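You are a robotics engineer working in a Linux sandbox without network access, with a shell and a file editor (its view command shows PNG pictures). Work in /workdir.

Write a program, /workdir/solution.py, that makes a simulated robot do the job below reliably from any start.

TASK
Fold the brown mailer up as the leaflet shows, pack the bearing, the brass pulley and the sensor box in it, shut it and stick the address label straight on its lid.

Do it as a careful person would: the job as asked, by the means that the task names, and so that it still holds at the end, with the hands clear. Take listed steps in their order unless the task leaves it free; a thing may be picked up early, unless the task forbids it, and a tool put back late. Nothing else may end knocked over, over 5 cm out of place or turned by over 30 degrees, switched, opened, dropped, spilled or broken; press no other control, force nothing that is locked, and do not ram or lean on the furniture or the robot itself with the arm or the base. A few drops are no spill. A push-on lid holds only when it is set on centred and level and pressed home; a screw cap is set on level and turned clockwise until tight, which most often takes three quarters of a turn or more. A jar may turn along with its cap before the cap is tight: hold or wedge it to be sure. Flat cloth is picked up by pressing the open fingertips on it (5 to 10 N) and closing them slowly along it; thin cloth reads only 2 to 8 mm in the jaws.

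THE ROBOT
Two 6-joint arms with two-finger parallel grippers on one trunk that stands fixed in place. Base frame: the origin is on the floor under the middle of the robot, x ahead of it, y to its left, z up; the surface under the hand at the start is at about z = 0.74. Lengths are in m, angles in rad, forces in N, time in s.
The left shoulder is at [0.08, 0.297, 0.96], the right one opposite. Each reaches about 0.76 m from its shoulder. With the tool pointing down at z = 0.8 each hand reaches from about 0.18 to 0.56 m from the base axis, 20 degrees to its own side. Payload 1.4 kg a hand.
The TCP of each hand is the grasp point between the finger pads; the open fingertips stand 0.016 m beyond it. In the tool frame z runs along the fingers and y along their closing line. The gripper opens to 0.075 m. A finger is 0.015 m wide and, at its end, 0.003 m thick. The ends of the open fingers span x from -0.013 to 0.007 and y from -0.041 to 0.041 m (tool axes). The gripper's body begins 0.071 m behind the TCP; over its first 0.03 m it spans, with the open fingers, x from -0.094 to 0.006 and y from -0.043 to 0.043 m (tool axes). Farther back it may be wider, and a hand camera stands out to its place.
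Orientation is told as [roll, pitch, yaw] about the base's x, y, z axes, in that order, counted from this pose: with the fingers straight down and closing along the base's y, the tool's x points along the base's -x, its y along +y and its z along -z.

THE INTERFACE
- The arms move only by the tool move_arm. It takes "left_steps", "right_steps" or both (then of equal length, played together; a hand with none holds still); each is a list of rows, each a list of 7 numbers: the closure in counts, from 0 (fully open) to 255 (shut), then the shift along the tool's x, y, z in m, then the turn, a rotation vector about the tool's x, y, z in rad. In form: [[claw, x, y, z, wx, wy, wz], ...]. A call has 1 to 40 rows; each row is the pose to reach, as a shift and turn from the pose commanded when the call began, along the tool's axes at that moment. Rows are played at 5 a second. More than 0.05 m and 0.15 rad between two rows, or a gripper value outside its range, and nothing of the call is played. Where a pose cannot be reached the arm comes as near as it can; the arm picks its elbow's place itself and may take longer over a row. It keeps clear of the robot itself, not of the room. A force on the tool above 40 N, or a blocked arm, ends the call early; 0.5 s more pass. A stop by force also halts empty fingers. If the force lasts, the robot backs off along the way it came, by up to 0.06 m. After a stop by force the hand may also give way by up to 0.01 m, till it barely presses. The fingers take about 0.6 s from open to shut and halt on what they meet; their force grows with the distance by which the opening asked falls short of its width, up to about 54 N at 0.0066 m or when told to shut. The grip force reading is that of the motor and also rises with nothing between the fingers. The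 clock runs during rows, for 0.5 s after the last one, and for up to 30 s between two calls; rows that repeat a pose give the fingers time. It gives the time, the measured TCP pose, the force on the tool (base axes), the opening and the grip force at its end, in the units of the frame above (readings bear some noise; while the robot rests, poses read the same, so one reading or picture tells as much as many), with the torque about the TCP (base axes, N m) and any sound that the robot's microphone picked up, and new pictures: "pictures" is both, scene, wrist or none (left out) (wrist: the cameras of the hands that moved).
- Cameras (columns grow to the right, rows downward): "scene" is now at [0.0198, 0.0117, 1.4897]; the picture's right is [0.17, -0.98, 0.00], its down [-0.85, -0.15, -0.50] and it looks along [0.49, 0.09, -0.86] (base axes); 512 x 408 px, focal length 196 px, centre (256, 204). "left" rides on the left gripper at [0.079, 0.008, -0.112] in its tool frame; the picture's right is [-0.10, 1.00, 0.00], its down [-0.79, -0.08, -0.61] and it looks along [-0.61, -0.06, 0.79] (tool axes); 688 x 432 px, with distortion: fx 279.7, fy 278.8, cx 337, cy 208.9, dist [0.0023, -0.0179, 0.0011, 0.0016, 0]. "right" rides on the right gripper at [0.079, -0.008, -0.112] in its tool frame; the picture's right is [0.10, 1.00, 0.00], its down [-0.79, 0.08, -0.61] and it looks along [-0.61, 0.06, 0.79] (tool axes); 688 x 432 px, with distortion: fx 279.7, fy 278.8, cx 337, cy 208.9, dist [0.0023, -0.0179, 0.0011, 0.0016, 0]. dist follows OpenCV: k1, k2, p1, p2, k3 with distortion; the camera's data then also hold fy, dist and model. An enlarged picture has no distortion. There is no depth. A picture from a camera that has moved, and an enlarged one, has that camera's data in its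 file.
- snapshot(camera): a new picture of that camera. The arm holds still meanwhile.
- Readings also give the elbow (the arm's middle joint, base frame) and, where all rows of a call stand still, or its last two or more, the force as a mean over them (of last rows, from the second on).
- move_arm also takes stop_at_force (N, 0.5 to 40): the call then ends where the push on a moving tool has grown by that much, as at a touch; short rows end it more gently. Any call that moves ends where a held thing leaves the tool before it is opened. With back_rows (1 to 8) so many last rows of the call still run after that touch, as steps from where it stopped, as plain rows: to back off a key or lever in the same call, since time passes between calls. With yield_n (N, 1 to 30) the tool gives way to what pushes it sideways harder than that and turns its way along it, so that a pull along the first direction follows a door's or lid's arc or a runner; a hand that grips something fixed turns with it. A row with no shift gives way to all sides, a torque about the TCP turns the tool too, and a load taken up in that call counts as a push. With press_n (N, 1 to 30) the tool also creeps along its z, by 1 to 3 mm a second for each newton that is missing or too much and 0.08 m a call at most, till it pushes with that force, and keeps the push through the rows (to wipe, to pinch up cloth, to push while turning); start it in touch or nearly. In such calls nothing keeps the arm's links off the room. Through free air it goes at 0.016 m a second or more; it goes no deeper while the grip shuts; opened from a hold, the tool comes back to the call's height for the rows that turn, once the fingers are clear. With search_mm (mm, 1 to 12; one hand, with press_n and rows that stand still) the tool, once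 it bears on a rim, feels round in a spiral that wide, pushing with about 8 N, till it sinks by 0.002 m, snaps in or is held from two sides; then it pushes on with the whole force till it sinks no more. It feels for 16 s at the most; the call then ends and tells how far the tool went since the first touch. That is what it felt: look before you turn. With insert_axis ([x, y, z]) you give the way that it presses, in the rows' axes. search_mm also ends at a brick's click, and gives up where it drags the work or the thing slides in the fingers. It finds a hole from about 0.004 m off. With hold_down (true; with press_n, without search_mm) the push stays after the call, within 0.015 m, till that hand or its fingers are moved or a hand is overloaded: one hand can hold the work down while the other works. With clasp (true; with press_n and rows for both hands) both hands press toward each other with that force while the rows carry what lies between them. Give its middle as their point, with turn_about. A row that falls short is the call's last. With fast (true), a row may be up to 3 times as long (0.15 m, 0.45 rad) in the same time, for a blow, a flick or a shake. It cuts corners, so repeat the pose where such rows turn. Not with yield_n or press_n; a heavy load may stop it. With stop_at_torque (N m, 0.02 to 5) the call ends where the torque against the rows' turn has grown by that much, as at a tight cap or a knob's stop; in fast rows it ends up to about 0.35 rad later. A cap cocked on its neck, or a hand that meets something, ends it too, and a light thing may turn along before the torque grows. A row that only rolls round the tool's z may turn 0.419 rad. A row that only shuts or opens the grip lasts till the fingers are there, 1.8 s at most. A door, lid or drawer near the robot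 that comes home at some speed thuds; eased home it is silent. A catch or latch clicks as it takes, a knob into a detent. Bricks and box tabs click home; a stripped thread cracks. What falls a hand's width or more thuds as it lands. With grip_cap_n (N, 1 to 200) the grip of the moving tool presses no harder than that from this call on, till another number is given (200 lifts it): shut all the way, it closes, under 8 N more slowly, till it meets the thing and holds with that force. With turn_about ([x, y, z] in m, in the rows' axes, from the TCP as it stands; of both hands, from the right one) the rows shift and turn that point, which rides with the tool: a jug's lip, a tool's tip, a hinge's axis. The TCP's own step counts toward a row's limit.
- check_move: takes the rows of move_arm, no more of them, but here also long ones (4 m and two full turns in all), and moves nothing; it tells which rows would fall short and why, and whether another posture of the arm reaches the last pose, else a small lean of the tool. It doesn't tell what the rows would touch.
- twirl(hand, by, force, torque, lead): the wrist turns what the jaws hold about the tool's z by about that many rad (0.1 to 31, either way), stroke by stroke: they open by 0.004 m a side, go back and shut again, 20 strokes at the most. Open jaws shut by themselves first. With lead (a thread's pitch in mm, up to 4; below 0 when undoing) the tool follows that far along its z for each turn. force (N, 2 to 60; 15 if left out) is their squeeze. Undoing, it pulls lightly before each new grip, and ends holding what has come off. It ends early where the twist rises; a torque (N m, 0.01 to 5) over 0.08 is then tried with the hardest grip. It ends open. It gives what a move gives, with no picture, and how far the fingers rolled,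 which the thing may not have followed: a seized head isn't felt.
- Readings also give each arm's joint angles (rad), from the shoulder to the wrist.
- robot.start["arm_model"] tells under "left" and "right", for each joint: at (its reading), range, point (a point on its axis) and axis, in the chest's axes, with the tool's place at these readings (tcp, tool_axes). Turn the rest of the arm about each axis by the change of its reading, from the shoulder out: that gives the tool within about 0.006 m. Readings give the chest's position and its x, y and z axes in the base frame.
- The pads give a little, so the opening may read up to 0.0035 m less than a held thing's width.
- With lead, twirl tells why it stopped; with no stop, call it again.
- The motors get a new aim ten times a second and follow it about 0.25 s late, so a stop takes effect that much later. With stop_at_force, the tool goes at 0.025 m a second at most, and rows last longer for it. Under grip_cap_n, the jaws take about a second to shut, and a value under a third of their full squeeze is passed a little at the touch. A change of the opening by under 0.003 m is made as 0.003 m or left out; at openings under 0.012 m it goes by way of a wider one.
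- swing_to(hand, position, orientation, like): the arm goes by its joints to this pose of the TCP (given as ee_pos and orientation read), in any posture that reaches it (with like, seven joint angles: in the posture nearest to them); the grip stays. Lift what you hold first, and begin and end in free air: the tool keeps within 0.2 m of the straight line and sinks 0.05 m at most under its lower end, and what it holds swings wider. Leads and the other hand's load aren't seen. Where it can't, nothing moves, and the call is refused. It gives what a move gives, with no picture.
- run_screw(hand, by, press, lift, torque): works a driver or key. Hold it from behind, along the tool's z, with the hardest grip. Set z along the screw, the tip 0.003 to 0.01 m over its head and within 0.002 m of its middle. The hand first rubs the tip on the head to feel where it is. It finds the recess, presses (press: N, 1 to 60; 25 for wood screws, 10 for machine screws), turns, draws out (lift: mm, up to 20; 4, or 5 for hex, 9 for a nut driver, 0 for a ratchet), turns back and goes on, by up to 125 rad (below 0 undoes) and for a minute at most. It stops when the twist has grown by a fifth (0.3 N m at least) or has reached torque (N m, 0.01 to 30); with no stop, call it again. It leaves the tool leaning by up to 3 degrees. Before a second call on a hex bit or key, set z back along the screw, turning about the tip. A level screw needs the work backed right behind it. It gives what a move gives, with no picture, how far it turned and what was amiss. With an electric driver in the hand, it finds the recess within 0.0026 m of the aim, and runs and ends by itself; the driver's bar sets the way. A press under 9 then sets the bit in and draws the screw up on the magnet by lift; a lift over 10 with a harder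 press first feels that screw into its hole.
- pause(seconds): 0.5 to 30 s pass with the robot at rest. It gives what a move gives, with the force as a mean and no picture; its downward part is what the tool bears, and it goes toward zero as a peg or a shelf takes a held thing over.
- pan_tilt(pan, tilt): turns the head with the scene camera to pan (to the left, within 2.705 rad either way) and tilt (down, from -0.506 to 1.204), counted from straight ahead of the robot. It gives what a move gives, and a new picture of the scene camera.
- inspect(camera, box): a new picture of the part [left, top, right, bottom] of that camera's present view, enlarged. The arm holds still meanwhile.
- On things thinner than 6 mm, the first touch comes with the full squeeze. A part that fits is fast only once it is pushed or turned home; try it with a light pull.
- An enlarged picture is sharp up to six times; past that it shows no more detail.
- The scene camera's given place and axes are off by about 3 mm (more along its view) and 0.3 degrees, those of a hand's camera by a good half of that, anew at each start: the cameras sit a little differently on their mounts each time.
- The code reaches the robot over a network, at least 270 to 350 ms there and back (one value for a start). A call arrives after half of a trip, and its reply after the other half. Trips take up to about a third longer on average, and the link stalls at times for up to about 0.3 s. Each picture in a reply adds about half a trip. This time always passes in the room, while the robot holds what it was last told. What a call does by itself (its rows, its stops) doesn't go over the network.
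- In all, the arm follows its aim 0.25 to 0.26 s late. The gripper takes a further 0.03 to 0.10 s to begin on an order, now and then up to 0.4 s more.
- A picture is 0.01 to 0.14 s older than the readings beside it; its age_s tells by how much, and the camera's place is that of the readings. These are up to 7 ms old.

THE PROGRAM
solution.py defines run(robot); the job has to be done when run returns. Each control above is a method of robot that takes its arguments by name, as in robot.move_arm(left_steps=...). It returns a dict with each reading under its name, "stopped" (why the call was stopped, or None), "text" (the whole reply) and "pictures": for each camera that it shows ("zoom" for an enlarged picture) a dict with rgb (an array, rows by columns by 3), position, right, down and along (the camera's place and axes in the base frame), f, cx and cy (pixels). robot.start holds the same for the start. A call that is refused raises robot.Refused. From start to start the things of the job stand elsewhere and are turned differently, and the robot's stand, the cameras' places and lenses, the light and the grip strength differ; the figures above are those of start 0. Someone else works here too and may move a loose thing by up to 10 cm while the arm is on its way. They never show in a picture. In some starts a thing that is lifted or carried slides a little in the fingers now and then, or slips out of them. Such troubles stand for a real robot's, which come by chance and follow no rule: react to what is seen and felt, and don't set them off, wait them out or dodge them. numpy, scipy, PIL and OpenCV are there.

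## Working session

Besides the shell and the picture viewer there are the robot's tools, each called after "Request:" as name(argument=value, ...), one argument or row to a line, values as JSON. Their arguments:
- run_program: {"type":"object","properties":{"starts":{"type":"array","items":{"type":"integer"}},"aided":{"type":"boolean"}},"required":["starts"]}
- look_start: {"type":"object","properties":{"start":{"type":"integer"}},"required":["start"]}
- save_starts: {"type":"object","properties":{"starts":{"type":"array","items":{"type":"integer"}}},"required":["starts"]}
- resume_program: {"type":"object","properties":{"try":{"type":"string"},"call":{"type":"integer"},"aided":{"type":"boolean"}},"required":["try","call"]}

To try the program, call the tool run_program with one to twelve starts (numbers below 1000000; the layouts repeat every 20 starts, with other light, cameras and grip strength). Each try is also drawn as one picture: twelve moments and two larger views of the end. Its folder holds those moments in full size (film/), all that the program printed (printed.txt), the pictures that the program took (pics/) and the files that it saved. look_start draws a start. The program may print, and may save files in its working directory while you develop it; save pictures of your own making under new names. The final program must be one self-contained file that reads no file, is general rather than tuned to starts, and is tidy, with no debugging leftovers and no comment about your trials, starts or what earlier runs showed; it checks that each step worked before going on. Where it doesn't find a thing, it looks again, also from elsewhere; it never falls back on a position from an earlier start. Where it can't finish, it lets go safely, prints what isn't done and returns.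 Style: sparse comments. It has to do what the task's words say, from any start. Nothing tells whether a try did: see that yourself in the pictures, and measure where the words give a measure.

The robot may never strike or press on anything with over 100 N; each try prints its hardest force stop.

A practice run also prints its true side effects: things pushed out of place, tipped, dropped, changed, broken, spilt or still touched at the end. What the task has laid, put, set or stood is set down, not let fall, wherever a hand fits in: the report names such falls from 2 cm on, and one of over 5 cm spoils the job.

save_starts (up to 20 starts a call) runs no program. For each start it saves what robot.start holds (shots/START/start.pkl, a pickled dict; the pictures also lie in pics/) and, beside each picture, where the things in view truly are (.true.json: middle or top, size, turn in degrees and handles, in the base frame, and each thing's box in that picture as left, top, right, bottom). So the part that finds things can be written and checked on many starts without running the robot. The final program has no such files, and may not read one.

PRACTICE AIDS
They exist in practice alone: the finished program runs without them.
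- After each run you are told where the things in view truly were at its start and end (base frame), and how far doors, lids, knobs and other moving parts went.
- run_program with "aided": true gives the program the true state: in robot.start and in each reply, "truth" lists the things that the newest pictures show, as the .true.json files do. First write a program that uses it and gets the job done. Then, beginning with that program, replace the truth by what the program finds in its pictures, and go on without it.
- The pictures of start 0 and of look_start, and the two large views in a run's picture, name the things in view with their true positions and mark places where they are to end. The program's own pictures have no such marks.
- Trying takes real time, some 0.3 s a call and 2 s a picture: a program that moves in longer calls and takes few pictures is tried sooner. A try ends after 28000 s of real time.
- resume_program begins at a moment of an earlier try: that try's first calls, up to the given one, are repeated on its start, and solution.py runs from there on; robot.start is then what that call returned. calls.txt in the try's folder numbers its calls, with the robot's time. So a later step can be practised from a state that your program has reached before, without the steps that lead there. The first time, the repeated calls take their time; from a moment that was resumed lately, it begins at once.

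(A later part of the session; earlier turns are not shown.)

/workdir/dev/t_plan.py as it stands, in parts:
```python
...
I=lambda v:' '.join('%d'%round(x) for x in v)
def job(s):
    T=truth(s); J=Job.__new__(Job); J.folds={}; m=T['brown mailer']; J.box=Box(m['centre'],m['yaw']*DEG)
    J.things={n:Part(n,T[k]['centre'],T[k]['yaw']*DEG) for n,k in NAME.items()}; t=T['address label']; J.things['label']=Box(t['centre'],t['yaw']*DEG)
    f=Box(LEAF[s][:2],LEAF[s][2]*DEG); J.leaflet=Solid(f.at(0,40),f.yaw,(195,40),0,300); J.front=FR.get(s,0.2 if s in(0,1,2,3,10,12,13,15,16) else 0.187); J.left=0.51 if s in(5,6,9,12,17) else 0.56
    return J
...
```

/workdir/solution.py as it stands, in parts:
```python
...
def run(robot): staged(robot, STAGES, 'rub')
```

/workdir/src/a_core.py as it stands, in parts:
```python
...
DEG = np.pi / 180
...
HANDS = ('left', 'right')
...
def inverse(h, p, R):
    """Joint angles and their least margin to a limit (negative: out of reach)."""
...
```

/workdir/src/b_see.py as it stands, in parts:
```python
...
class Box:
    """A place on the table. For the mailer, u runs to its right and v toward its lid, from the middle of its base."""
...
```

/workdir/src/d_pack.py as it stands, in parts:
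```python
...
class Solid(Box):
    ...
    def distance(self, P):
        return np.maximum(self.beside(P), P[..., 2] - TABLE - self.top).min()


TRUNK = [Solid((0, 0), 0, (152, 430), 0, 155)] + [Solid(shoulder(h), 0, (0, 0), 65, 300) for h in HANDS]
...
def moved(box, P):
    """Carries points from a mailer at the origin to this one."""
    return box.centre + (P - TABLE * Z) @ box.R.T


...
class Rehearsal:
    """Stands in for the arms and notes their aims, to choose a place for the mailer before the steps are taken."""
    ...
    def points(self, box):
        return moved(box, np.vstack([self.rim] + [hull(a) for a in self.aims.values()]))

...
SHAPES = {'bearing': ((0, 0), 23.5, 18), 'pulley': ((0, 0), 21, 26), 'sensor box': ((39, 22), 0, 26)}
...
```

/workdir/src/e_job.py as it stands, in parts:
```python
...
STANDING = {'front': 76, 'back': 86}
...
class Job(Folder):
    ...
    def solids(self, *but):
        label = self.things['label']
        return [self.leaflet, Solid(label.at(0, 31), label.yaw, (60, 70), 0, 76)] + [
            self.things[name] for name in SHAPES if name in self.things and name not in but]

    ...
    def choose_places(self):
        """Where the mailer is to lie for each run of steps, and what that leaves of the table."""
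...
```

```bash
cd /workdir; ./lg 085_start45 'flap|wing|lid held|lowered|entered|unrolled|home|off:|look' 32 | cut -c1-220; ./lg 086_start48 'flap|wing|lid held' 30 | cut -c1-220
```

```text
## 085_start45
134 look (409 29 -90) seen 0.74 err(5 0 -0.0) back=81 lid=2 | bw=83 fw=87 lbe=-5 rfe=90 rlw=4.4
147 look (409 29 -90) seen 0.53 err(5 1 -0.0) back=88 lid=0 | bw=88 fw=88 rbe=89 rfe=89 riw=96 rlw=4.3 row=90 rwt=83
150 look (406 -11 -90) seen 0.62 err(5 0 -0.3) back=88 lid=1 | bw=88 fw=88 rbe=90 rfe=90 riw=97 rlw=4.3 row=90 rwt=84
159 look (405 -12 -90) seen 0.58 err(4 0 0.1) back=88 lid=0 | bw=88 fw=90 rbe=90 rfe=90 riw=97 rlw=4.3 row=90 rwt=84
175 look (404 9 -90) seen 0.99 err(4 0 0.4) back=87 lid=2 left outer=88 right outer=88 | lfe=89 liw=96 low=90 lwt=83 rfe=89 riw=95 rlw=4.2 row=90 rwt=84
194 look (407 -2 -87) seen 0.98 err(4 1 -0.0) lid=0 | 
218 look (407 -2 -87) seen 0.98 err(4 1 0.1) lid=1 | 
240 look (407 -2 -87) seen 0.98 err(4 1 0.1) lid=1 | 
244 [663] lid held: l(59 55 110) e(3 2 -1) g2 F(-1 -3 8)
245 [668] wing over: r(50 45 107) e(-2 -8 -3) g54 F(3 -3 0) l(58 54 110) e(2 1 -1) g2 F(-1 0 8)
247 [673] wing free: r(165 -23 107) e(0 -3 -4) g0 F(0 1 0) l(58 54 110) e(2 1 -1) g2 F(0 -1 7)
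248 [679] flap pinched: l(58 54 110) e(2 1 -1) g2 F(1 -1 7) r(-8 52 161) e(2 2 -5) g2 F(0 -4 7)
250 [684] wing over: l(51 50 113) e(-1 -3 2) g54 F(1 -2 0) r(-8 51 161) e(2 0 -5) g2 F(-2 0 8)
251 [687] wing squeezed: l(52 48 109) e(0 -3 -2) g5 F(-1 -1 6) r(-8 50 161) e(2 0 -5) g2 F(0 0 8)
== wings: call 252 sim 689 real 1427
255 [694] flap 20 r 33 give -2 force 6.5: r(-10 69 186) e(0 -3 -6) g54 F(0 5 2) l(53 50 109) e(1 -2 -2) g5 F(-1 -8 7)
256 [695] flap 20 r 33 give -2 force 5.6: r(-9 69 186) e(1 4 4) g54 F(1 6 6) l(53 49 109) e(1 -2 -2) g5 F(1 -5 8)
257 [697] flap 22 r 33 give -1 force 7.1: r(-9 68 185) e(1 4 3) g54 F(1 6 6) l(53 49 109) e(1 -2 -2) g5 F(-1 -8 8)
258 [698] flap 49 r 33 give -2 force 8.5: r(-9 55 177) e(1 -8 -5) g54 F(2 0 3) l(53 50 109) e(1 -2 -2) g6 F(0 -7 8)
259 [700] flap 79 r 30 give -0 force 7.3: r(-9 49 161) e(1 -4 -10) g54 F(0 6 6) l(53 49 109) e(1 -3 -2) g6 F(1 -6 7)
261 [705] flap held: r(-8 43 134) e(2 -1 2) g17 F(0 1 2) l(52 47 109) e(0 -4 -2) g5 F(0 -1 7)
== flap: call 261 sim 704 real 1479
262 [711] flap squeezed: r(-8 42 134) e(2 -3 2) g17 F(1 1 2)
263 [714] lowered: r(-7 -16 90) e(3 -3 -6) g17 F(1 -2 6)
264 [716] entered: r(-7 -29 67) e(3 2 -1) g21 F(0 1 2)
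265 [718] unrolled: r(-7 -54 62) e(3 -3 -6) g56 F(2 -1 2)
266 [720] home: r(-3 -56 53) e(7 -2 2) g56 F(2 -2 17)
267 [724] off: r(164 -20 192) e(-1 0 0) g0 F(0 -4 -2)
268 look (403 -3 -83) seen 0.99 err(4 0 0.4) lid=153 | lbe=89 lfe=89 liw=96 llw=103 low=90 lwt=83 lid=52 rlw=88 rwt=84 tf=92
271 look (418 -1 -86) seen 0.99 err(4 0 -0.1) lid=122 | lfe=89 liw=96 llw=103 low=90 lwt=83 rfe=89 riw=96 rlw=87 row=90 rwt=84
274 look (446 13 -91) seen 0.99 err(4 0 0.3) lid=115 | lfe=89 llw=103 low=90 lwt=83 rbe=89 rfe=89 riw=96 rlw=86 row=90 rwt=84
299 look (430 125 -121) seen 0.00 err(-14 114 -27.4) lid=108 | bw=92 fw=91 llw=103 lwt=83 lid=84 riw=96 rlw=89 row=90 rwt=84 tf=66
## 086_start48
 77 [222] wing pinched: r(93 162 15) e(0 -3 -2) g3 F(0 1 0) l(60 145 2) e(5 -5 -4) g0 F(-1 0 20)
 94 look (406 47 -111) seen 0.84 err(-4 3 0.6) back=81 lid=5 right wing=4 | rbe=-7 rfe=9
109 look (410 26 -90) seen 0.75 err(-5 2 0.4) back=66 lid=5 right wing=-0 | fw=86 lbe=-7 rfe=90
114 look (410 27 -90) seen 0.75 err(-5 3 0.4) back=80 lid=3 right wing=1 | fw=86 lbe=-7 rfe=90
145 look (406 -11 -90) seen 0.64 err(-5 1 -0.2) back=90 lid=-2 left wing=-1 | bw=88 fw=90 rbe=90 rfe=90 riw=102 row=90 rwt=78
247 [623] lid held: l(60 56 108) e(4 3 0) g2 F(1 2 11)
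248 [628] wing over: r(47 47 106) e(-5 -6 -2) g54 F(2 -5 -1) l(60 55 109) e(4 2 0) g2 F(1 0 8)
250 [633] wing free: r(166 -22 107) e(1 -2 -3) g0 F(0 2 0) l(49 42 109) e(-7 -11 1) g2 F(-2 -1 9)
251 [639] flap pinched: l(51 44 109) e(-5 -9 1) g2 F(-2 0 9) r(-8 47 161) e(2 -4 -3) g2 F(0 -2 6) bw=89 lbe=89 lfe=89 liw=91 llw=-2.1 low=90 lwt=88 rlw=85 tf=3.3
254 [645] wing over: l(52 52 114) e(0 -1 6) g54 F(1 -2 0) r(-9 47 161) e(1 -4 -3) g2 F(2 -2 7)
255 [647] wing squeezed: l(56 45 107) e(4 -6 -1) g2 F(1 -3 9) r(-8 48 160) e(2 -3 -4) g2 F(1 -1 7)
== wings: call 256 sim 649 real 1506
260 [655] flap 23 r 37 give -3 force 6.5: r(-10 67 187) e(0 -5 -3) g54 F(0 9 3) l(56 47 108) e(4 -5 -1) g2 F(1 -8 9) bw=88 lbe=89 lfe=89 liw=91 llw=2.5 low=90 lwt=88 rlw=85 tf=12
262 [657] flap 23 r 36 give 0 force 5.3: r(-8 64 186) e(2 3 3) g54 F(2 3 3) l(55 45 107) e(3 -6 -1) g2 F(0 -6 8) bw=88 lbe=89 lfe=89 liw=91 llw=2.4 low=89 lwt=88 rlw=85 tf=12
264 [659] flap 26 r 36 give 0 force 6.8: r(-8 63 185) e(2 4 3) g54 F(1 7 5) l(55 45 107) e(3 -6 -1) g2 F(1 -6 9) bw=88 lbe=89 lfe=89 liw=91 llw=2.9 low=89 lwt=88 rlw=85 tf=13
266 [661] flap 31 r 35 give 0 force 8.1: r(-7 60 183) e(3 2 2) g53 F(1 6 6) l(54 45 107) e(2 -6 -1) g2 F(0 -8 9) bw=88 lbe=89 lfe=89 liw=91 llw=3.2 low=89 lwt=88 lid=2.3 rlw=85 tf=16
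268 [663] flap 36 r 31 give 2 force 9.1: r(-5 57 178) e(5 2 0) g53 F(1 7 7) l(53 44 107) e(1 -7 -2) g2 F(-1 -12 8) bw=89 lbe=89 lfe=89 liw=91 llw=3.5 low=89 lwt=88 lid=2.8 rlw=85 tf=19
270 [665] flap 42 r 28 give 2 force 10.1: r(-4 56 174) e(6 2 -1) g53 F(2 7 9) l(51 44 107) e(-1 -7 -2) g3 F(0 -7 8) bw=89 lbe=89 lfe=89 liw=91 llw=3.9 low=90 lwt=88 lid=2.8 rlw=85 tf=21
272 [667] flap 45 r 21 give 4 force 10.9: r(-3 59 167) e(7 8 -4) g53 F(2 7 10) l(51 44 107) e(-1 -8 -2) g3 F(0 -6 7) bw=89 lbe=89 lfe=89 liw=91 llw=3.9 low=90 lwt=88 lid=2.9 rlw=85 tf=16
274 [669] flap 55 r 16 give 5 force 12.2: r(-3 59 162) e(7 11 -8) g53 F(1 8 9) l(51 43 107) e(-1 -9 -2) g3 F(-1 -12 7) bw=89 lbe=89 lfe=89 liw=91 llw=3.9 low=90 lwt=88 lid=3.0 rlw=85 tf=17
276 [671] flap 66 r 11 give 6 force 12.6: r(-1 60 157) e(9 15 -8) g53 F(0 7 10) l(51 42 107) e(-1 -9 -2) g2 F(-1 -7 7) bw=89 lbe=89 lfe=89 liw=91 llw=3.6 low=90 lwt=88 lid=3.0 rlw=85 tf=18
278 [673] flap 148 r 11 give 9 force 12.8: r(3 62 143) e(13 20 -15) g53 F(-1 8 9) l(51 41 107) e(-1 -11 -2) g2 F(0 -8 8) bw=90 lbe=89 lfe=89 liw=91 llw=3.3 low=90 lwt=88 lid=3.2 rlw=85 tf=22
280 [676] flap held: r(2 58 135) e(12 18 1) g25 F(1 5 1) l(51 40 107) e(-1 -12 -1) g2 F(0 -3 6) bw=91 lbe=89 lfe=89 liw=91 llw=3.3 low=90 lwt=88 lid=2.4 rlw=85 tf=17
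== flap: call 282 sim 677 real 1621
283 [683] flap squeezed: r(-2 51 134) e(8 12 0) g26 F(0 0 1) bw=91 lfe=89 liw=91 low=90 lwt=88 lid=5 rlw=85 rwt=81 tf=11
```

```bash
cd /workdir; ./lg 086_start50 '' | cut -c1-220 | sed -n 5,50p; ./lg 086_start42 'side|top|squeez|rolled|edge' | cut -c1-200 | head -12; sed -n 80,140p dev/model.py; cat dev/lib.py
```

```text
 6 sensor box 0.87 (516 251) err(5 -2 0) tilt 0 
 6 label 0.91 (570 -252) err(4 -3 0) tilt 0 
== survey: call 7 sim 21 real 66
cal [3, 3] [ 0.8 -1. 0.8 -2.8 2. -1.2] [ 0.6 -0.1 -1.1 0.1 -1.8 -1.7] [-3.2 -2.6 -0.2]
== cal: call 10 sim 33 real 115
places {'walls': '355 70 -90', 'right': '385 70 -90', 'left': '405 -10 -90', 'lid': '410 15 -90'} pivot 396 70 leaflet 808 -8 -90 edges 206 648
== plan: call 10 sim 33 real 143
 12 pulley 0.59 (289 303) err(5 -1) tilt 0 space 18 grip [330. 15. 0. 0.08]
 17 [57] shut: l(-229 -48 4) e(0 1 -2) g41 F(1 0 0)
 19 [59] lifted: l(-231 -50 42) e(-1 -1 0) g41 F(0 2 -1)
 21 [64] parked [0.44 0.38] True: l(-208 -219 43) e(1 -2 2) g41 F(0 1 0)
 25 sensor box 0.80 (519 247) err(8 -6 0) tilt 0 space 62 grip [-22. 15. 0. 0.08]
 30 [81] shut: l(-54 -207 10) e(0 1 -2) g44 F(0 0 1)
 32 [84] lifted: l(-55 -207 48) e(0 1 0) g44 F(-1 0 -2)
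 34 [88] parked [0.54 0.32] True: l(-103 -268 51) e(1 -1 2) g44 F(1 -1 0)
 37 bearing 0.91 (566 425) err(6 -3) tilt 0 
 37 pulley 0.86 (440 381) err(6 -1) tilt 0 
 37 sensor box 0.88 (539 321) err(6 -2 0) tilt 0 
== clear: call 38 sim 100 real 248
 40 look (378 85 124) seen 0.80 err(4 -1 0.1) | 
 40 [103] cage 24 turn 45 of 146 [(array([138, -58]), (0, 0)), (array([-79, 206]), (0, 0))]:
 43 [114] landed: l(-151 -71 0) e(2 1 0) g0 F(1 -1 4) r(-96 217 3) e(-1 0 3) g0 F(0 1 9)
 44 [116] seated: l(-141 -62 0) e(-3 -4 0) g0 F(-3 -3 4) r(-90 215 3) e(-11 9 1) g0 F(-4 3 4)
 45 [120] slid: l(-143 -5 0) e(2 -26 0) g0 F(-1 -6 6) r(-176 105 5) e(19 51 4) g0 F(2 8 6)
 46 [121] trimmed: l(-142 9 0) e(1 -27 0) g0 F(-3 -7 6) r(-186 84 6) e(8 45 4) g0 F(1 7 6)
 49 look (402 102 161) seen 0.97 err(4 -1 -0.1) | 
 49 [128] cage 21 turn 70 of 109 [(array([-138, -58]), (0, 22)), (array([ 79, 206]), (0, 0))]:
 53 [141] landed: l(153 -75 5) e(1 -2 2) g0 F(1 1 4) r(95 215 4) e(0 -2 4) g0 F(0 3 7)
 54 [143] seated: l(145 -66 4) e(7 -8 0) g0 F(4 -4 3) r(75 197 4) e(-4 -9 1) g0 F(4 4 4)
 55 [147] slid: l(-41 -128 2) e(0 3 -2) g0 F(2 0 3) r(-111 173 6) e(22 10 4) g0 F(6 4 4)
 56 [148] trimmed: l(-42 -128 2) e(-1 5 -2) g0 F(3 0 3) r(-115 171 6) e(29 13 4) g0 F(5 5 6)
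 59 look (356 101 -130) seen 0.96 err(4 -1 0.1) | 
 59 [155] cage 25 turn 40 of 40 [(array([-138, -58]), (0, 0)), (array([138, 58]), (0, 0))]:
 63 [168] landed: l(151 -70 0) e(-1 3 0) g0 F(-2 -2 4) r(153 72 4) e(1 0 4) g0 F(1 -1 8)
 64 [170] seated: l(131 -55 1) e(-7 3 0) g0 F(1 -2 4) r(150 67 5) e(12 9 1) g0 F(4 3 5)
 65 [173] slid: l(59 -106 0) e(16 8 0) g0 F(5 0 4) r(123 128 5) e(32 -25 3) g0 F(6 -4 6)
 66 [174] trimmed: l(41 -114 0) e(10 6 0) g0 F(3 -1 1) r(115 139 6) e(36 -19 3) g0 F(13 -4 8)
 69 look (338 67 -94) seen 0.96 err(4 -2 -0.5) | 
== blank: call 70 sim 183 real 382
cal [6, 6] [ 0.6 -0.6 1.1 -3.6 2. -1. ] [ 0.3 0.3 -1.1 -0.3 -1.8 -2. ] [-5.3 -1.8 1.7]
== cal2: call 73 sim 197 real 416
 75 look (337 68 -95) seen 0.91 err(3 -1 -0.5) front=2 right front ear=1 | 
!! 16 of 17 ["rightn: row 15 (row 15: the arm would meet the robot's body; short by 0.003 m and 0.0 rad)"]
!! 14 of 15 ["rightn: row 1 (row 1: the arm would meet the robot's body; short by 0.009 m and 0.0 rad)"]
 77 [210] edge: r(109 -67 8) e(11 3 -7) g70 F(0 0 7) l(36 -24 3) e(0 0 -2) g0 F(-1 0 14)
!! stopped in row 9 (right hand): the force on the tool passed its limit at 40 N (the reading 8 of 15 []
## 086_start42
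places {'walls': '355 30 -90', 'right': '405 30 -90', 'left': '405 -10 -90', 'lid': '410 15 -90'} pivot 396 30 leaflet 708 -80 -86 edges 198 608
 67 [196] edge: r(93 -61 13) e(-6 9 -1) g70 F(5 0 -1) l(40 -26 5) e(4 -2 0) g0 F(0 1 23)
 82 [246] edge: r(73 -57 21) e(-25 12 8) g70 F(2 0 1) l(40 -27 6) e(4 -3 0) g0 F(0 2 22)
 84 [253] edge: r(61 -51 25) e(-37 18 12) g70 F(-3 3 -2) l(40 -27 6) e(4 -3 0) g0 F(0 1 21)
 86 [260] edge: r(61 -52 23) e(-37 17 10) g70 F(1 0 -1) l(40 -27 6) e(4 -3 0) g0 F(-1 1 22)
 88 [267] edge: r(60 -53 24) e(-38 16 11) g70 F(3 -1 -1) l(40 -27 6) e(4 -3 0) g0 F(0 2 22)
 90 [274] edge: r(59 -52 24) e(-39 17 11) g70 F(0 1 0) l(40 -27 6) e(4 -3 0) g0 F(0 1 22)
!! stopped in row 19 (left hand): the force on the tool passed its limit at 40 N (the reading 18 of 24 []
107 [326] edge: r(80 171 29) e(-8 0 13) g70 F(1 8 -2) l(66 145 4) e(11 -5 -2) g0 F(1 -1 22)
151 [450] edge: r(162 -26 16) e(-3 1 1) g70 F(4 -1 -1) l(65 -56 26) e(7 -1 -3) g2 F(2 -2 21)
152 [453] top bent: r(75 -24 48) e(4 3 6) g70 F(3 -1 1) fw=86 rbe=83 rfe=87 riw=22 rlw=6 row=3.9 rwt=110
            for h in rows:
                allp=np.vstack(list(parts[h].values())); low=allp[allp[:,2]<0.87]
                if len(low): rec(h[0]+' x',low[:,0].min()*1000,'')
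                for k,V in parts[h].items():
                    if k[:2]!='f0': rec(h[0]+' z',(V[:,2].min()-TABLE)*1000,k)
                    if k in('fore','link'): continue
                    for pn,P in pan.items():
                        if pn in self.skip or P[:,2].max()<TABLE+0.003: continue
                        rec(h[0]+' box',sdist(V,P)*1000,'%s/%s@%d'%(k,pn,i))
            if np.linalg.norm(self.aim['left'].p-self.aim['right'].p)<0.35:
                for k,V in parts['left'].items():
                    P=hull_points(V,0.012)
                    for k2,V2 in parts['right'].items():
                        if np.linalg.norm(V.mean(0)-V2.mean(0))<0.22: rec('hands',sdist(V2,P)*1000,'%s/%s@%d'%(k,k2,i))
        self.log.append('  %2d rows: '%n+' | '.join('%s %d %s'%(k,v[0],v[1]) for k,v in sorted(res.items()) if not(k.endswith(' z') and v[0]>15) and not(k.endswith(' x') and v[0]>200) and not (k.endswith('box') and v[0]>25) and not (k.endswith('reach') and v[0]>50)))
        print(self.log[-1]); return True
PARK = {h: Aim([0.25, 0.5 * SIDE[h], 0.99], DOWN, OPEN) for h in HANDS}
def outreach(F,h,a,z=0.085):
    allp=np.vstack([hull_points(V,0.02) for k,V in hand_parts(h,a).items() if k not in('fore','link')]); low=allp[allp[:,2]<TABLE+z]
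    return ((low-F.box.centre)@F.axes(h))[:,0].max()*1000 if len(low) else 0
_HE={}
def _hulls(gap):
    if gap not in _HE:
        a=Aim(np.zeros(3),np.eye(3),gap); g=gap*500; parts={}
        for s in (-1,1):
            L=[((-4,6),2.5,0),((-27,6),6.5,26),((-63,8),20,60),((-94,9),25,69),((-94,9),25,76)]
            for k in range(4): parts['f%d%+d'%(k,s)]=sum([_box(x,(s*g,s*(g+t)),(hh,)) for x,t,hh in L[k:k+2]],[])
        parts['body']=_box((-94,6),(-43,43),(76,98)); parts['motor']=_cyl((-44,0,0),(0,0,1),29,98,210)
        parts['cam']=_box((68,97),(-14,14),(114,142)); parts['stalk']=_box((-20,70),(-4,4),(120,130))
        V={k:np.array(v,float)*[1,1,-1]*MM for k,v in parts.items()}
        E={k:np.unique(np.round(ConvexHull(v).equations,6),axis=0) for k,v in V.items()}
        names=list(E); idx=np.cumsum([0]+[len(E[k]) for k in names])[:-1]
        _HE[gap]=(names,idx,np.vstack([E[k] for k in names]),np.vstack([hull_points(v,0.015) for k,v in V.items() if k[:2]!='f0']))
    return _HE[gap]
def cloud(box,angs,skip=(),step=2):
    P=[];L=[]
    for ang in angs:
        for k,v in panels(box,ang).items():
            if k not in skip and v[:,2].max()>TABLE+0.003: P.append(v[::step]); L+=[k]*len(v[::step])
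    return np.vstack(P),L
def fast(h,a,cl):
    names,idx,E,pts=_hulls(round(a.gap,3)); P,L=cl
    d=np.maximum.reduceat(((P-a.p)@a.R)@E[:,:3].T+E[:,3],idx,axis=1); i,j=np.unravel_index(d.argmin(),d.shape)
    m=(d[i,j],names[j],L[i])
    _,_,Q,ax=forward(h,inverse(h,a.p,a.R)[0]); t=np.clip((P-Q[4])@ax[4],-0.04,0.085); dj=np.linalg.norm(P-Q[4]-t[:,None]*ax[4],axis=1)-0.033
    m=min(m,(dj.min(),'j5',L[dj.argmin()]))
    W=np.vstack([a.p+pts@a.R.T,_cyl(Q[4],ax[4],0.033,-0.04,0.085)])
    return min(m,(W[:,2].min()-TABLE,'low','table')),W
import sys,glob,pickle,json,time
sys.path.insert(0,'/workdir/dev')
from tools import loadpic
from PIL import Image
exec(''.join(open('/workdir/src/'+f).read() for f in ('a_core.py','b_see.py')))
np.set_printoptions(linewidth=200,suppress=True)
```

```bash
cd /workdir; ls runs/086_start50 | head -30; sed -n 74,84p runs/086_start50/calls.txt | cut -c1-400; ./lg 086_start50 '' | cut -c1-260 | sed -n 51,75p; ./lg 086_start42 '' | cut -c1-200 | sed -n 24,60p
```

```text
calls.txt
film
film.png
log.txt
pics
printed.txt
solution.py
state_blank.pkl
state_cal.pkl
state_cal2.pkl
state_clear.pkl
state_plan.pkl
state_survey.pkl
74 203.3 s move_arm
75 203.7 s inspect
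76 209.1 s move_arm
77 210.2 s move_arm
78 213.3 s move_arm
79 216.0 s move_arm
80 221.8 s move_arm
81 224.7 s move_arm
82 227.2 s move_arm
83 229.5 s move_arm
84 229.9 s inspect
 80 [222] ear pinched: r(119 -96 8) e(23 -8 -10) g0 F(6 0 4) l(44 -25 3) e(8 -1 -3) g0 F(0 1 24)
 81 [225] lifted: r(67 -17 74) e(-29 44 32) g0 F(-1 -1 1) l(44 -25 3) e(8 -1 -3) g0 F(0 0 23)
 84 look (336 74 -98) seen 0.81 err(4 0 -0.3) front=2 right front ear=1 | 
!! 17 of 18 ["rightn: row 15 (row 15: the arm would meet the robot's body; short by 0.004 m and 0.017 rad)"]
!! 14 of 15 ["rightn: row 1 (row 1: the arm would meet the robot's body; short by 0.006 m and 0.017 rad)"]
 86 [236] edge: r(107 -69 9) e(9 0 -7) g70 F(1 0 2) l(42 -23 4) e(6 1 -2) g0 F(0 0 10)
!! 14 of 15 ["rightn: row 8 (row 8: the arm would meet the robot's body; short by 0.011 m and 0.0 rad)"]
 88 [242] ear pinched: r(125 -87 25) e(29 0 6) g40 F(0 2 5) l(42 -23 4) e(6 1 -2) g0 F(0 -1 10)
 89 [245] lifted: r(64 -17 73) e(-33 44 31) g0 F(1 -2 0) l(43 -23 4) e(7 1 -2) g0 F(1 0 10)
 92 look (334 77 -99) seen 0.78 err(3 -1 -0.1) front=2 right front ear=32 | 
!! 17 of 18 ["rightn: row 15 (row 15: the arm would meet the robot's body; short by 0.003 m and 0.0 rad)"]
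!! 14 of 15 ["rightn: row 1 (row 1: the arm would meet the robot's body; short by 0.006 m and 0.0 rad)"]
 94 [257] edge: r(108 -68 9) e(10 1 -7) g70 F(-1 1 3) l(34 -16 15) e(-2 8 9) g0 F(0 -1 2)
!! 14 of 15 ["rightn: row 7 (row 7: the arm would meet the robot's body; short by 0.004 m and 0.0 rad)"]
 96 [263] ear pinched: r(126 -91 25) e(30 -4 7) g43 F(0 -2 4) l(34 -16 15) e(-2 8 9) g0 F(0 1 1)
 97 [266] lifted: r(64 -15 74) e(-33 46 31) g0 F(0 -2 2) l(34 -16 15) e(-2 8 9) g0 F(0 -1 0)
100 look (349 108 -106) seen 0.85 err(4 -1 -0.3) front=2 right front ear=43 | rfe=46
102 look (349 108 -106) seen 0.92 err(4 -1 -0.3) | 
102 [278] cage 25 turn 16 of 16 [(array([-138, 58]), (0, 0)), (array([138, -58]), (0, 0))]:
106 [291] landed: l(121 90 12) e(-31 18 12) g0 F(0 0 0) r(154 -72 4) e(2 0 4) g0 F(-1 -1 9)
107 [293] seated: l(94 57 18) e(-44 -1 10) g0 F(0 2 0) r(153 -71 4) e(15 -13 0) g0 F(4 -4 4)
108 [295] slid: l(70 36 19) e(-44 2 14) g0 F(-1 1 0) r(168 -23 3) e(-15 -21 1) g0 F(-3 -4 7)
109 [296] trimmed: l(80 41 22) e(-47 3 17) g0 F(-1 0 1) r(176 -5 3) e(-16 -18 1) g0 F(-3 -4 5)
112 look (371 99 -98) seen 0.91 err(4 -2 -0.3) | 
112 [303] cage 25 turn 8 of 8 [(array([-138, 58]), (0, 0)), (array([138, -58]), (0, 0))]:
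 40 look (412 82 119) seen 0.93 err(-2 -3 -0.0) | 
 40 [113] cage 19 turn 70 of 151 [(array([138, -58]), (-40, 0)), (array([-79, 206]), (40, 0))]:
 43 [124] landed: l(-152 -71 3) e(0 1 3) g0 F(0 0 5) r(-95 217 0) e(0 0 0) g0 F(-1 -1 9)
 44 [126] seated: l(-142 -62 3) e(-4 -4 0) g0 F(-2 -4 4) r(-92 216 1) e(-13 10 1) g0 F(-5 4 6)
 45 [130] slid: l(-106 131 4) e(-3 -3 2) g0 F(0 -2 4) r(-219 32 1) e(0 11 1) g0 F(0 8 4)
 46 [131] trimmed: l(-103 135 4) e(-3 -2 2) g0 F(-3 -1 5) r(-219 23 1) e(1 11 1) g0 F(-1 4 4)
 49 look (384 64 -174) seen 0.95 err(-2 -3 0.2) | 
 49 [138] cage 25 turn 84 of 84 [(array([-138, -58]), (0, 10)), (array([138, 58]), (0, 0))]:
 53 [150] landed: l(155 -72 6) e(2 0 5) g0 F(-5 -2 6) r(148 70 3) e(-4 -2 3) g0 F(0 -1 7)
 54 [152] seated: l(141 -60 7) e(3 -2 0) g0 F(0 -3 3) r(141 64 4) e(3 6 1) g0 F(4 3 3)
 55 [156] slid: l(-74 -107 6) e(2 6 2) g0 F(0 -1 1) r(9 173 2) e(20 -1 0) g0 F(5 2 5)
 56 [158] trimmed: l(-75 -107 5) e(2 11 2) g0 F(2 0 4) r(-4 173 2) e(18 -2 1) g0 F(4 1 4)
 59 look (342 34 -92) seen 0.97 err(-2 -3 0.3) | 
== blank: call 60 sim 166 real 391
cal [6, 6] [-0.4 -1. 1.2 -2.8 -0.3 -1.9] [-0.4 0.6 -0.6 -1.1 -0. -2.5] [-10.1 -2.9 2.3]
== cal2: call 63 sim 179 real 423
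 65 look (342 34 -92) seen 0.93 err(-2 -3 0.3) front=3 right front ear=2 | 
 67 [196] edge: r(93 -61 13) e(-6 9 -1) g70 F(5 0 -1) l(40 -26 5) e(4 -2 0) g0 F(0 1 23)
 69 [205] ear pinched: r(95 -82 14) e(-1 5 -2) g2 F(1 1 1) l(40 -26 6) e(4 -2 0) g0 F(1 0 22)
 70 [208] lifted: r(94 -58 37) e(-2 3 -3) g4 F(4 -7 -5) l(40 -26 7) e(4 -2 2) g0 F(2 1 26)
 73 look (343 34 -92) seen 0.78 err(-2 -3 0.1) front=16 right front ear=25 | fw=18 rfe=25
 74 [220] pushed: r(59 7 64) e(-13 50 29) g34 F(1 -2 0) l(40 -26 6) e(4 -1 0) g0 F(1 0 23)
 75 [222] gripped: r(82 -62 20) e(10 -5 -12) g0 F(1 -1 0) l(40 -26 6) e(4 -1 0) g0 F(0 1 23)
 77 [228] bent: r(81 -32 8) e(9 -5 -12) g0 F(0 5 0)
 78 [232] released: r(75 -50 78) e(3 6 -4) g30 F(0 -1 -3)
 80 look (344 34 -91) seen 0.92 err(-2 -3 -0.0) front=9 right front ear=19 | rfe=19
 82 [246] edge: r(73 -57 21) e(-25 12 8) g70 F(2 0 1) l(40 -27 6) e(4 -3 0) g0 F(0 2 22)
 84 [253] edge: r(61 -51 25) e(-37 18 12) g70 F(-3 3 -2) l(40 -27 6) e(4 -3 0) g0 F(0 1 21)
 86 [260] edge: r(61 -52 23) e(-37 17 10) g70 F(1 0 -1) l(40 -27 6) e(4 -3 0) g0 F(-1 1 22)
 88 [267] edge: r(60 -53 24) e(-38 16 11) g70 F(3 -1 -1) l(40 -27 6) e(4 -3 0) g0 F(0 2 22)
 90 [274] edge: r(59 -52 24) e(-39 17 11) g70 F(0 1 0) l(40 -27 6) e(4 -3 0) g0 F(0 1 22)
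 92 [283] ear pinched: r(95 -82 14) e(-1 6 -1) g2 F(0 0 1) l(40 -27 6) e(4 -3 0) g0 F(-2 0 21)
 93 [286] lifted: r(93 -56 39) e(-3 5 0) g3 F(5 -8 -4) l(40 -26 8) e(4 -2 3) g0 F(1 0 24)
 96 look (348 35 -89) seen 0.71 err(-2 -3 0.3) front=18 right front ear=38 | fw=20 rfe=38
!! stopped in row 19 (left hand): the force on the tool passed its limit at 40 N (the reading 18 of 24 []
 98 [300] pushed: r(71 -27 45) e(-1 16 10) g35 F(0 -4 -2) l(40 -18 6) e(4 8 1) g0 F(0 2 20)
 99 [302] gripped: r(70 -36 43) e(-2 21 11) g4 F(2 0 7) l(40 -18 6) e(4 8 0) g0 F(0 2 20)
```

```bash
cd /workdir; cat dev/t_plan.py; ./lg 086_start44 '!!|places' 8 | cut -c1-200; ./lg 086_start42 '' | sed -n '/ears1/,$p' | cut -c1-200 | head -12
```

```text
from lib import *
exec(''.join(open('/workdir/src/'+f).read() for f in ('c_fold.py','d_pack.py','e_job.py')))
from parts import truth
NAME={'bearing':'bearing','pulley':'brass pulley','sensor box':'sensor box'}
LEAF={0:(.70,.12,-90),1:(.664,.06,-96),2:(.724,-.07,-86),3:(.72,.1,-90),4:(.64,.13,-90),5:(.732,-.132,-90),6:(.572,-.096,-90),7:(.648,.0,-90),8:(.756,.044,-92),9:(.58,-.096,-82),10:(.68,.04,-90),11:(.624,.05,-82),12:(.704,-.112,-84),13:(.672,-.116,-80),14:(.78,0,-90),15:(.66,-.1,-90),16:(.70,.1,-90),17:(.732,0,-86),18:(.73,-.03,-90),19:(.724,.05,-102)}
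FR={5:.294,8:.298,14:.296,17:.25,18:.25,19:.25}
Folder.note=lambda *a,**k:None
I=lambda v:' '.join('%d'%round(x) for x in v)
def job(s):
    T=truth(s); J=Job.__new__(Job); J.folds={}; m=T['brown mailer']; J.box=Box(m['centre'],m['yaw']*DEG)
    J.things={n:Part(n,T[k]['centre'],T[k]['yaw']*DEG) for n,k in NAME.items()}; t=T['address label']; J.things['label']=Box(t['centre'],t['yaw']*DEG)
    f=Box(LEAF[s][:2],LEAF[s][2]*DEG); J.leaflet=Solid(f.at(0,40),f.yaw,(195,40),0,300); J.front=FR.get(s,0.2 if s in(0,1,2,3,10,12,13,15,16) else 0.187); J.left=0.51 if s in(5,6,9,12,17) else 0.56
    return J
if __name__=='__main__':
  for s in map(int,sys.argv[1:]):
    J=job(s); t0=time.time(); J.choose_places(); t1=time.time()
    print(s,{k:I([*b.centre[:2]*1000,b.yaw/DEG]) for k,b in J.places.items() if k!='lid'},I(J.pivot[:2]*1000),'t %.1f'%(t1-t0))
    parts={n:J.things[n] for n in PACKING}; stay={n:p for n,p in parts.items() if J.packing_room(n,parts)>0.004}; o='   stay '+''.join(n[0] for n in stay)
    while len(stay)<3:
        name = max((n for n in parts if n not in stay), key=lambda n: min(0.008, parts[n].best_grip(J.solids(n), (15, 42, -25))[0]) + parts[n].centre[1] / 100)
        sp,g=parts[name].best_grip(J.solids(name),(15,0,28,42,52,-12,-25),True); p,yaw=J.parking_spot(name,g,stay); stay[name]=J.things[name]=p
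        o+=' | %s sp %d g(%s)->(%s)'%(name[0],sp*1000,I([g[0]/DEG,g[1],g[2],g[3]*1000]),I([*p.centre[:2]*1000,yaw/DEG]))
    print(o,'rooms',I([1000*J.packing_room(n,stay) for n in PACKING]),'t %.1f'%(time.time()-t1)); t1=time.time(); o='   '
    for _ in range(4):
        turn=wrap(J.places['walls'].yaw-J.box.yaw); options=[]
        for part in [turn] + [np.sign(turn) * a * DEG for a in (95, 70, 45, 20, 0) if a * DEG < abs(turn) - 0.2]:
            path=J.blank_path(part,part==turn); options.append((*best_cage(path,J.solids(),J.front),path,part==turn))
            if options[-1][0]>0.008: break
        sc,cage,path,last=max(options,key=lambda o:o[0])
        cl=[min(x.distance(moved(b,rim_points({}))) for x in J.solids()) for b in path]
        o+=' [%.0f: turn %.0f/%.0f clear %d/%d %s]'%(sc*1000,(path[-1].yaw-path[0].yaw)/DEG,turn/DEG,cl[0]*1000,min(cl[1:])*1000,cage and ';'.join(I([*c[0][0][:2],*c[1]]) for c in cage.values())); J.box=path[-1]
        if last: break
    print(o,'t %.1f'%(time.time()-t1))
## 086_start44
!! 14 of 15 ["rightn: row 1 (row 1: the arm would meet the robot's body; short by 0.009 m and 0.14 rad)"]
!! 10 of 11 ["rightn: row 1 (row 1: the arm would meet the robot's body; short by 0.017 m and 0.122 rad)"]
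!! 20 of 21 ["rightn: row 1 (row 1: the arm would meet the robot's body; short by 0.02 m and 0.122 rad)"]
!! 23 of 24 ["rightn: row 1 (row 1: the arm would meet the robot's body; short by 0.006 m and 0.14 rad)"]
!! 14 of 15 ["rightn: row 1 (row 1: the arm would meet the robot's body; short by 0.013 m and 0.14 rad)"]
!! 14 of 15 ["rightn: row 1 (row 1: the arm would meet the robot's body; short by 0.014 m and 0.122 rad)"]
!! 14 of 15 ["rightn: row 1 (row 1: the arm would meet the robot's body; short by 0.01 m and 0.122 rad)"]
!! 14 of 15 ["rightn: row 1 (row 1: the arm would meet the robot's body; short by 0.009 m and 0.122 rad)"]
== ears1: call 149 sim 442 real 1001
151 [450] edge: r(162 -26 16) e(-3 1 1) g70 F(4 -1 -1) l(65 -56 26) e(7 -1 -3) g2 F(2 -2 21)
152 [453] top bent: r(75 -24 48) e(4 3 6) g70 F(3 -1 1) fw=86 rbe=83 rfe=87 riw=22 rlw=6 row=3.9 rwt=110
154 [456] top free: r(164 -18 119) e(-1 2 6) g72 F(1 -5 0)
155 look (409 29 -89) seen 0.65 err(-2 -3 0.2) right top=41 | bw=87 fw=86 lbe=-12 riw=10 rlw=6
157 [467] side up: r(59 -22 82) e(-2 2 11) g75 F(8 -4 5)
159 [473] squeezed: r(67 -8 33) e(-18 12 13) g0 F(1 -3 0)
160 [476] rolled: r(68 -16 15) e(-25 4 -5) g0 F(-7 0 10) bw=86 fw=86 rbe=89 rfe=89 riw=62 row=89 rwt=98
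165 [487] top pressed: r(83 -35 7) e(1 -29 -49) g0 F(-3 0 11) bw=85 fw=86 rbe=83 rfe=78 riw=33 row=34 rwt=55
169 [496] top pressed: r(83 -35 6) e(5 -29 -49) g0 F(-2 2 12) bw=85 fw=86 rbe=83 rfe=78 riw=33 row=35 rwt=55
175 [507] top pressed: r(85 -32 4) e(-1 -26 -52) g0 F(-1 0 11) bw=84 fw=86 rbe=83 rfe=72 riw=33 row=24 rwt=55
179 [517] squeezed: r(88 -19 18) e(3 1 -2) g2 F(2 -2 0)
```

```bash
cd /workdir; cat > dev/t_m.py <<'E'
from t_plan import *
F=Folder
sides={h:[(F.ears,h),(F.upright,h),(F.side_top,h),(F.side_wall,h),(F.side_down,h)] for h in HANDS}
R={'walls':Rehearsal({}, (F.front_wall,'right'),(F.front_over,'right'),(F.back_wall,'right')),
   'right':Rehearsal(STANDING,(F.steady,'left'),*sides['right']),'left':Rehearsal(STANDING,(F.hold_side,'right'),*sides['left'])}
def marg(run,box,fixed):
    P=run.points(box)
    return [min(s.distance(P) for s in TRUNK)]+[s.distance(P) for s in fixed]+[min(inverse(k[0],moved(box,a.p),box.R@a.R)[1] for k,a in run.aims.items())/10]
if __name__=='__main__':
  for n,y in (('walls',.03),('walls',.08),('right',.03),('right',.1),('left',-.01)):
    print(n,y,[ (x,I(1000*np.array(marg(R[n],Box((x/1000,y),-90*DEG),[])))) for x in range(335,440,15)])
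  for s in range(20):
    J=job(s); J.choose_places(); fixed=J.solids(*SHAPES)
    print(s,'feeder',I([*J.things['label'].centre[:2]*1000,J.things['label'].yaw/DEG]),' | '.join('%s (%s) %s'%(k,I([*b.centre[:2]*1000,b.yaw/DEG]),I(1000*np.array(marg(R[k],b,fixed)))) for k,b in J.places.items() if k!='lid'))
E
cd dev; time python3 t_m.py
```

```text
walls 0.03 [(335, '6 28'), (350, '19 21'), (365, '34 12'), (380, '49 2'), (395, '61 -10'), (410, '76 -32'), (425, '91 -37')]
walls 0.08 [(335, '6 34'), (350, '19 24'), (365, '34 14'), (380, '49 4'), (395, '61 -12'), (410, '76 -25'), (425, '91 -27')]
right 0.03 [(335, '7 28'), (350, '22 34'), (365, '37 40'), (380, '52 46'), (395, '67 52'), (410, '82 58'), (425, '97 64')]
right 0.1 [(335, '7 36'), (350, '22 42'), (365, '37 48'), (380, '52 54'), (395, '67 61'), (410, '82 57'), (425, '97 50')]
left -0.01 [(335, '7 26'), (350, '22 31'), (365, '37 37'), (380, '52 43'), (395, '67 49'), (410, '82 55'), (425, '97 61')]
0 feeder 510 -260 -101 walls (355 50 -90) 24 92 22 21 | right (405 90 -90) 77 152 20 65 | left (405 -10 -90) 77 138 28 53
1 feeder 460 -329 -91 walls (355 30 -90) 24 47 39 18 | right (405 50 -90) 77 93 16 59 | left (405 -10 -90) 77 115 58 53
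2 feeder 565 -356 -106 walls (355 30 -90) 24 105 51 18 | right (405 30 -90) 77 171 48 56 | left (405 -10 -90) 77 162 121 53
3 feeder 527 -271 -124 walls (355 50 -90) 24 112 22 21 | right (405 70 -90) 77 170 21 62 | left (405 -10 -90) 77 158 58 53
4 feeder 395 -251 -87 walls (355 70 -90) 24 32 24 24 | right (345 130 -90) 17 142 8 41 | left (405 30 -90) 77 78 17 49
5 feeder 599 -495 -60 walls (385 30 -98) 24 89 155 36 | right (405 30 -90) 77 170 132 56 | left (405 -10 -90) 77 204 260 53
6 feeder 289 -435 -121 walls (305 30 -82) -8 3 104 16 | right (395 30 -90) 67 20 93 52 | left (405 -10 -90) 77 63 169 53
7 feeder 501 -348 -125 walls (355 30 -90) 24 40 39 18 | right (405 30 -90) 77 86 31 56 | left (405 -10 -90) 77 86 84 53
8 feeder 571 -355 -59 walls (395 30 -98) 34 103 34 30 | right (405 30 -90) 77 193 40 56 | left (405 -10 -90) 77 199 126 53
9 feeder 443 -440 -113 walls (315 -30 -82) 2 0 81 6 | right (405 30 -90) 77 32 63 56 | left (405 -10 -90) 77 57 159 53
10 feeder 566 -249 -115 walls (355 70 -90) 24 72 22 24 | right (375 70 -90) 47 148 19 50 | left (405 -10 -90) 77 118 81 53
11 feeder 537 -418 -69 walls (345 30 -90) 14 21 86 23 | right (405 30 -90) 77 103 56 56 | left (405 -10 -90) 77 37 164 53
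12 feeder 369 -385 -101 walls (355 30 -90) 24 75 65 18 | right (405 30 -90) 77 150 32 56 | left (405 -10 -90) 77 153 109 53
13 feeder 375 -265 -124 walls (345 50 -90) 14 41 15 27 | right (415 130 -90) 87 96 17 35 | left (405 30 -90) 77 150 27 49
14 feeder 631 -308 -91 walls (395 50 -98) 34 127 32 23 | right (405 30 -90) 77 218 38 56 | left (405 -10 -90) 77 218 147 53
15 feeder 444 -347 -67 walls (355 30 -90) 24 52 37 18 | right (405 50 -90) 77 98 26 59 | left (405 -10 -90) 77 126 63 53
16 feeder 407 -206 -123 walls (355 90 -90) 24 92 18 17 | right (345 130 -90) 17 198 12 41 | left (405 90 -90) 77 138 27 48
17 feeder 421 -449 -119 walls (355 30 -90) 24 118 129 18 | right (405 30 -90) 77 184 76 56 | left (405 -10 -90) 77 157 167 53
18 feeder 414 -437 -114 walls (355 30 -90) 24 122 116 18 | right (405 30 -90) 77 168 66 56 | left (405 -10 -90) 77 170 156 53
19 feeder 530 -340 -106 walls (355 30 -90) 24 94 39 18 | right (405 30 -90) 77 135 29 56 | left (405 -10 -90) 77 187 84 53
real	2m53.229s
user	2m51.769s
sys	0m0.436s
```

```bash
cd /workdir; grep -h places runs/08[3-6]*/log.txt | cut -c1-200; ./lg 086_start44 '' | sed -n '/== take/,$p' | cut -c1-200 | head -24; cat runs/086_start44/printed.txt | head
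```

```text
places {'walls': '355 30 -90', 'right': '405 30 -90', 'left': '405 -10 -90', 'lid': '410 15 -90'} pivot 396 30 leaflet 724 -76 -86 edges 204 624
places {'walls': '395 30 -98', 'right': '405 30 -90', 'left': '405 -10 -90', 'lid': '410 15 -90'} pivot 436 24 leaflet 740 -84 -90 edges 298 516
places {'walls': '355 30 -90', 'right': '405 30 -90', 'left': '405 -10 -90', 'lid': '410 15 -90'} pivot 396 30 leaflet 736 -56 -86 edges 252 526
places {'walls': '355 30 -90', 'right': '405 30 -90', 'left': '405 -10 -90', 'lid': '410 15 -90'} pivot 396 30 leaflet 764 -16 -96 edges 200 604
places {'walls': '355 30 -90', 'right': '405 30 -90', 'left': '405 -10 -90', 'lid': '410 15 -90'} pivot 396 30 leaflet 708 -80 -86 edges 200 608
places {'walls': '355 50 -90', 'right': '395 50 -90', 'left': '405 -10 -90', 'lid': '410 15 -90'} pivot 396 50 leaflet 708 132 -92 edges 196 648
places {'walls': '395 30 -98', 'right': '405 30 -90', 'left': '405 -10 -90', 'lid': '410 15 -90'} pivot 436 24 leaflet 872 -168 -90 edges 302 510
places {'walls': '305 30 -82', 'right': '395 30 -90', 'left': '405 -10 -90', 'lid': '410 15 -90'} pivot 336 36 leaflet 572 -112 -90 edges 190 506
places {'walls': '355 30 -90', 'right': '405 30 -90', 'left': '405 -10 -90', 'lid': '410 15 -90'} pivot 396 30 leaflet 648 28 -90 edges 188 614
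places {'walls': '355 30 -90', 'right': '395 50 -90', 'left': '405 -10 -90', 'lid': '410 15 -90'} pivot 396 30 leaflet 764 -16 -96 edges 200 604
places {'walls': '355 30 -90', 'right': '405 30 -90', 'left': '405 -10 -90', 'lid': '410 15 -90'} pivot 396 30 leaflet 708 -80 -86 edges 198 608
places {'walls': '355 50 -90', 'right': '405 70 -90', 'left': '405 -10 -90', 'lid': '410 15 -90'} pivot 396 50 leaflet 708 80 -90 edges 196 648
places {'walls': '355 70 -90', 'right': '345 130 -90', 'left': '405 30 -90', 'lid': '410 15 -90'} pivot 396 70 leaflet 760 8 -82 edges 184 648
places {'walls': '305 30 -82', 'right': '395 30 -90', 'left': '405 -10 -90', 'lid': '410 15 -90'} pivot 336 36 leaflet 572 -112 -90 edges 190 506
places {'walls': '355 30 -90', 'right': '405 30 -90', 'left': '405 -10 -90', 'lid': '410 15 -90'} pivot 396 30 leaflet 648 28 -90 edges 188 614
places {'walls': '385 30 -98', 'right': '405 30 -90', 'left': '405 -10 -90', 'lid': '410 15 -90'} pivot 426 24 leaflet 748 20 -92 edges 292 648
places {'walls': '355 30 -90', 'right': '405 30 -90', 'left': '405 -10 -90', 'lid': '410 15 -90'} pivot 396 30 leaflet 688 -112 -82 edges 186 516
places {'walls': '355 70 -90', 'right': '385 70 -90', 'left': '405 -10 -90', 'lid': '410 15 -90'} pivot 396 70 leaflet 808 -8 -90 edges 206 648
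places {'walls': '355 30 -90', 'right': '405 30 -90', 'left': '405 -10 -90', 'lid': '410 15 -90'} pivot 396 30 leaflet 648 -84 -82 edges 190 564
== take: call 84 sim 266 real 645
 86 [272] ear over: r(87 16 23) e(1 -2 2) g0 F(2 0 0)
 87 [273] ear free: r(144 21 69) e(0 -4 -2) g0 F(-2 3 -4)
 89 [280] ear over: r(55 -43 18) e(3 -10 0) g0 F(1 2 2)
 90 [282] ear free: r(139 -21 65) e(1 -2 -1) g0 F(0 -1 -1)
 92 [288] ear over: r(48 50 39) e(-4 13 16) g0 F(1 -1 2)
 93 [290] ear free: r(137 22 72) e(-1 0 -1) g0 F(-2 1 -1)
 95 look (342 129 -90) seen 0.64 err(-2 4 0.1) back=69 lid=-0 right wing=-1 | bw=70 fw=88 lbe=-11 rfe=89
!! 5 of 6 ["rightn: row 4 (row 4: the arm would meet the robot's body; short by 0.01 m and 0.017 rad)"]
 97 [301] ear down: r(85 24 31) e(0 -1 1) g2 F(-1 0 10)
!! 8 of 9 ["rightn: row 1 (row 1: the arm would meet the robot's body; short by 0.027 m and 0.087 rad)"]
 98 [302] let go: r(84 23 30) e(-1 27 -51) g2 F(-2 1 11)
!! 7 of 8 ["rightn: row 1 (row 1: the arm would meet the robot's body; short by 0.03 m and 0.07 rad)"]
100 look (342 130 -91) seen 0.53 err(-2 5 -0.1) back=82 lid=0 right wing=-1 | fw=88 rbe=83 rfe=84
== ears1: call 101 sim 306 real 748
!! 18 of 19 ["rightn: row 1 (row 1: the arm would meet the robot's body; short by 0.025 m and 0.14 rad)"]
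!! 16 of 17 ["rightn: row 1 (row 1: the arm would meet the robot's body; short by 0.024 m and 0.122 rad)"]
103 [310] edge: r(120 7 12) e(-46 34 -3) g70 F(3 -1 12) l(57 -56 25) e(1 -6 -4) g3 F(-1 -1 16)
!! 13 of 14 ["rightn: row 1 (row 1: the arm would meet the robot's body; short by 0.012 m and 0.122 rad)"]
!! 16 of 17 ["rightn: row 1 (row 1: the arm would meet the robot's body; short by 0.02 m and 0.122 rad)"]
105 [312] edge: r(120 7 12) e(-46 34 -7) g70 F(3 0 11) l(57 -56 25) e(1 -6 -4) g3 F(-1 0 17)
!! 13 of 14 ["rightn: row 1 (row 1: the arm would meet the robot's body; short by 0.012 m and 0.122 rad)"]
!! 16 of 17 ["rightn: row 1 (row 1: the arm would meet the robot's body; short by 0.019 m and 0.14 rad)"]
107 [314] edge: r(120 7 12) e(-46 34 -7) g70 F(3 0 11) l(57 -56 25) e(1 -6 -4) g3 F(-1 -1 15)
```

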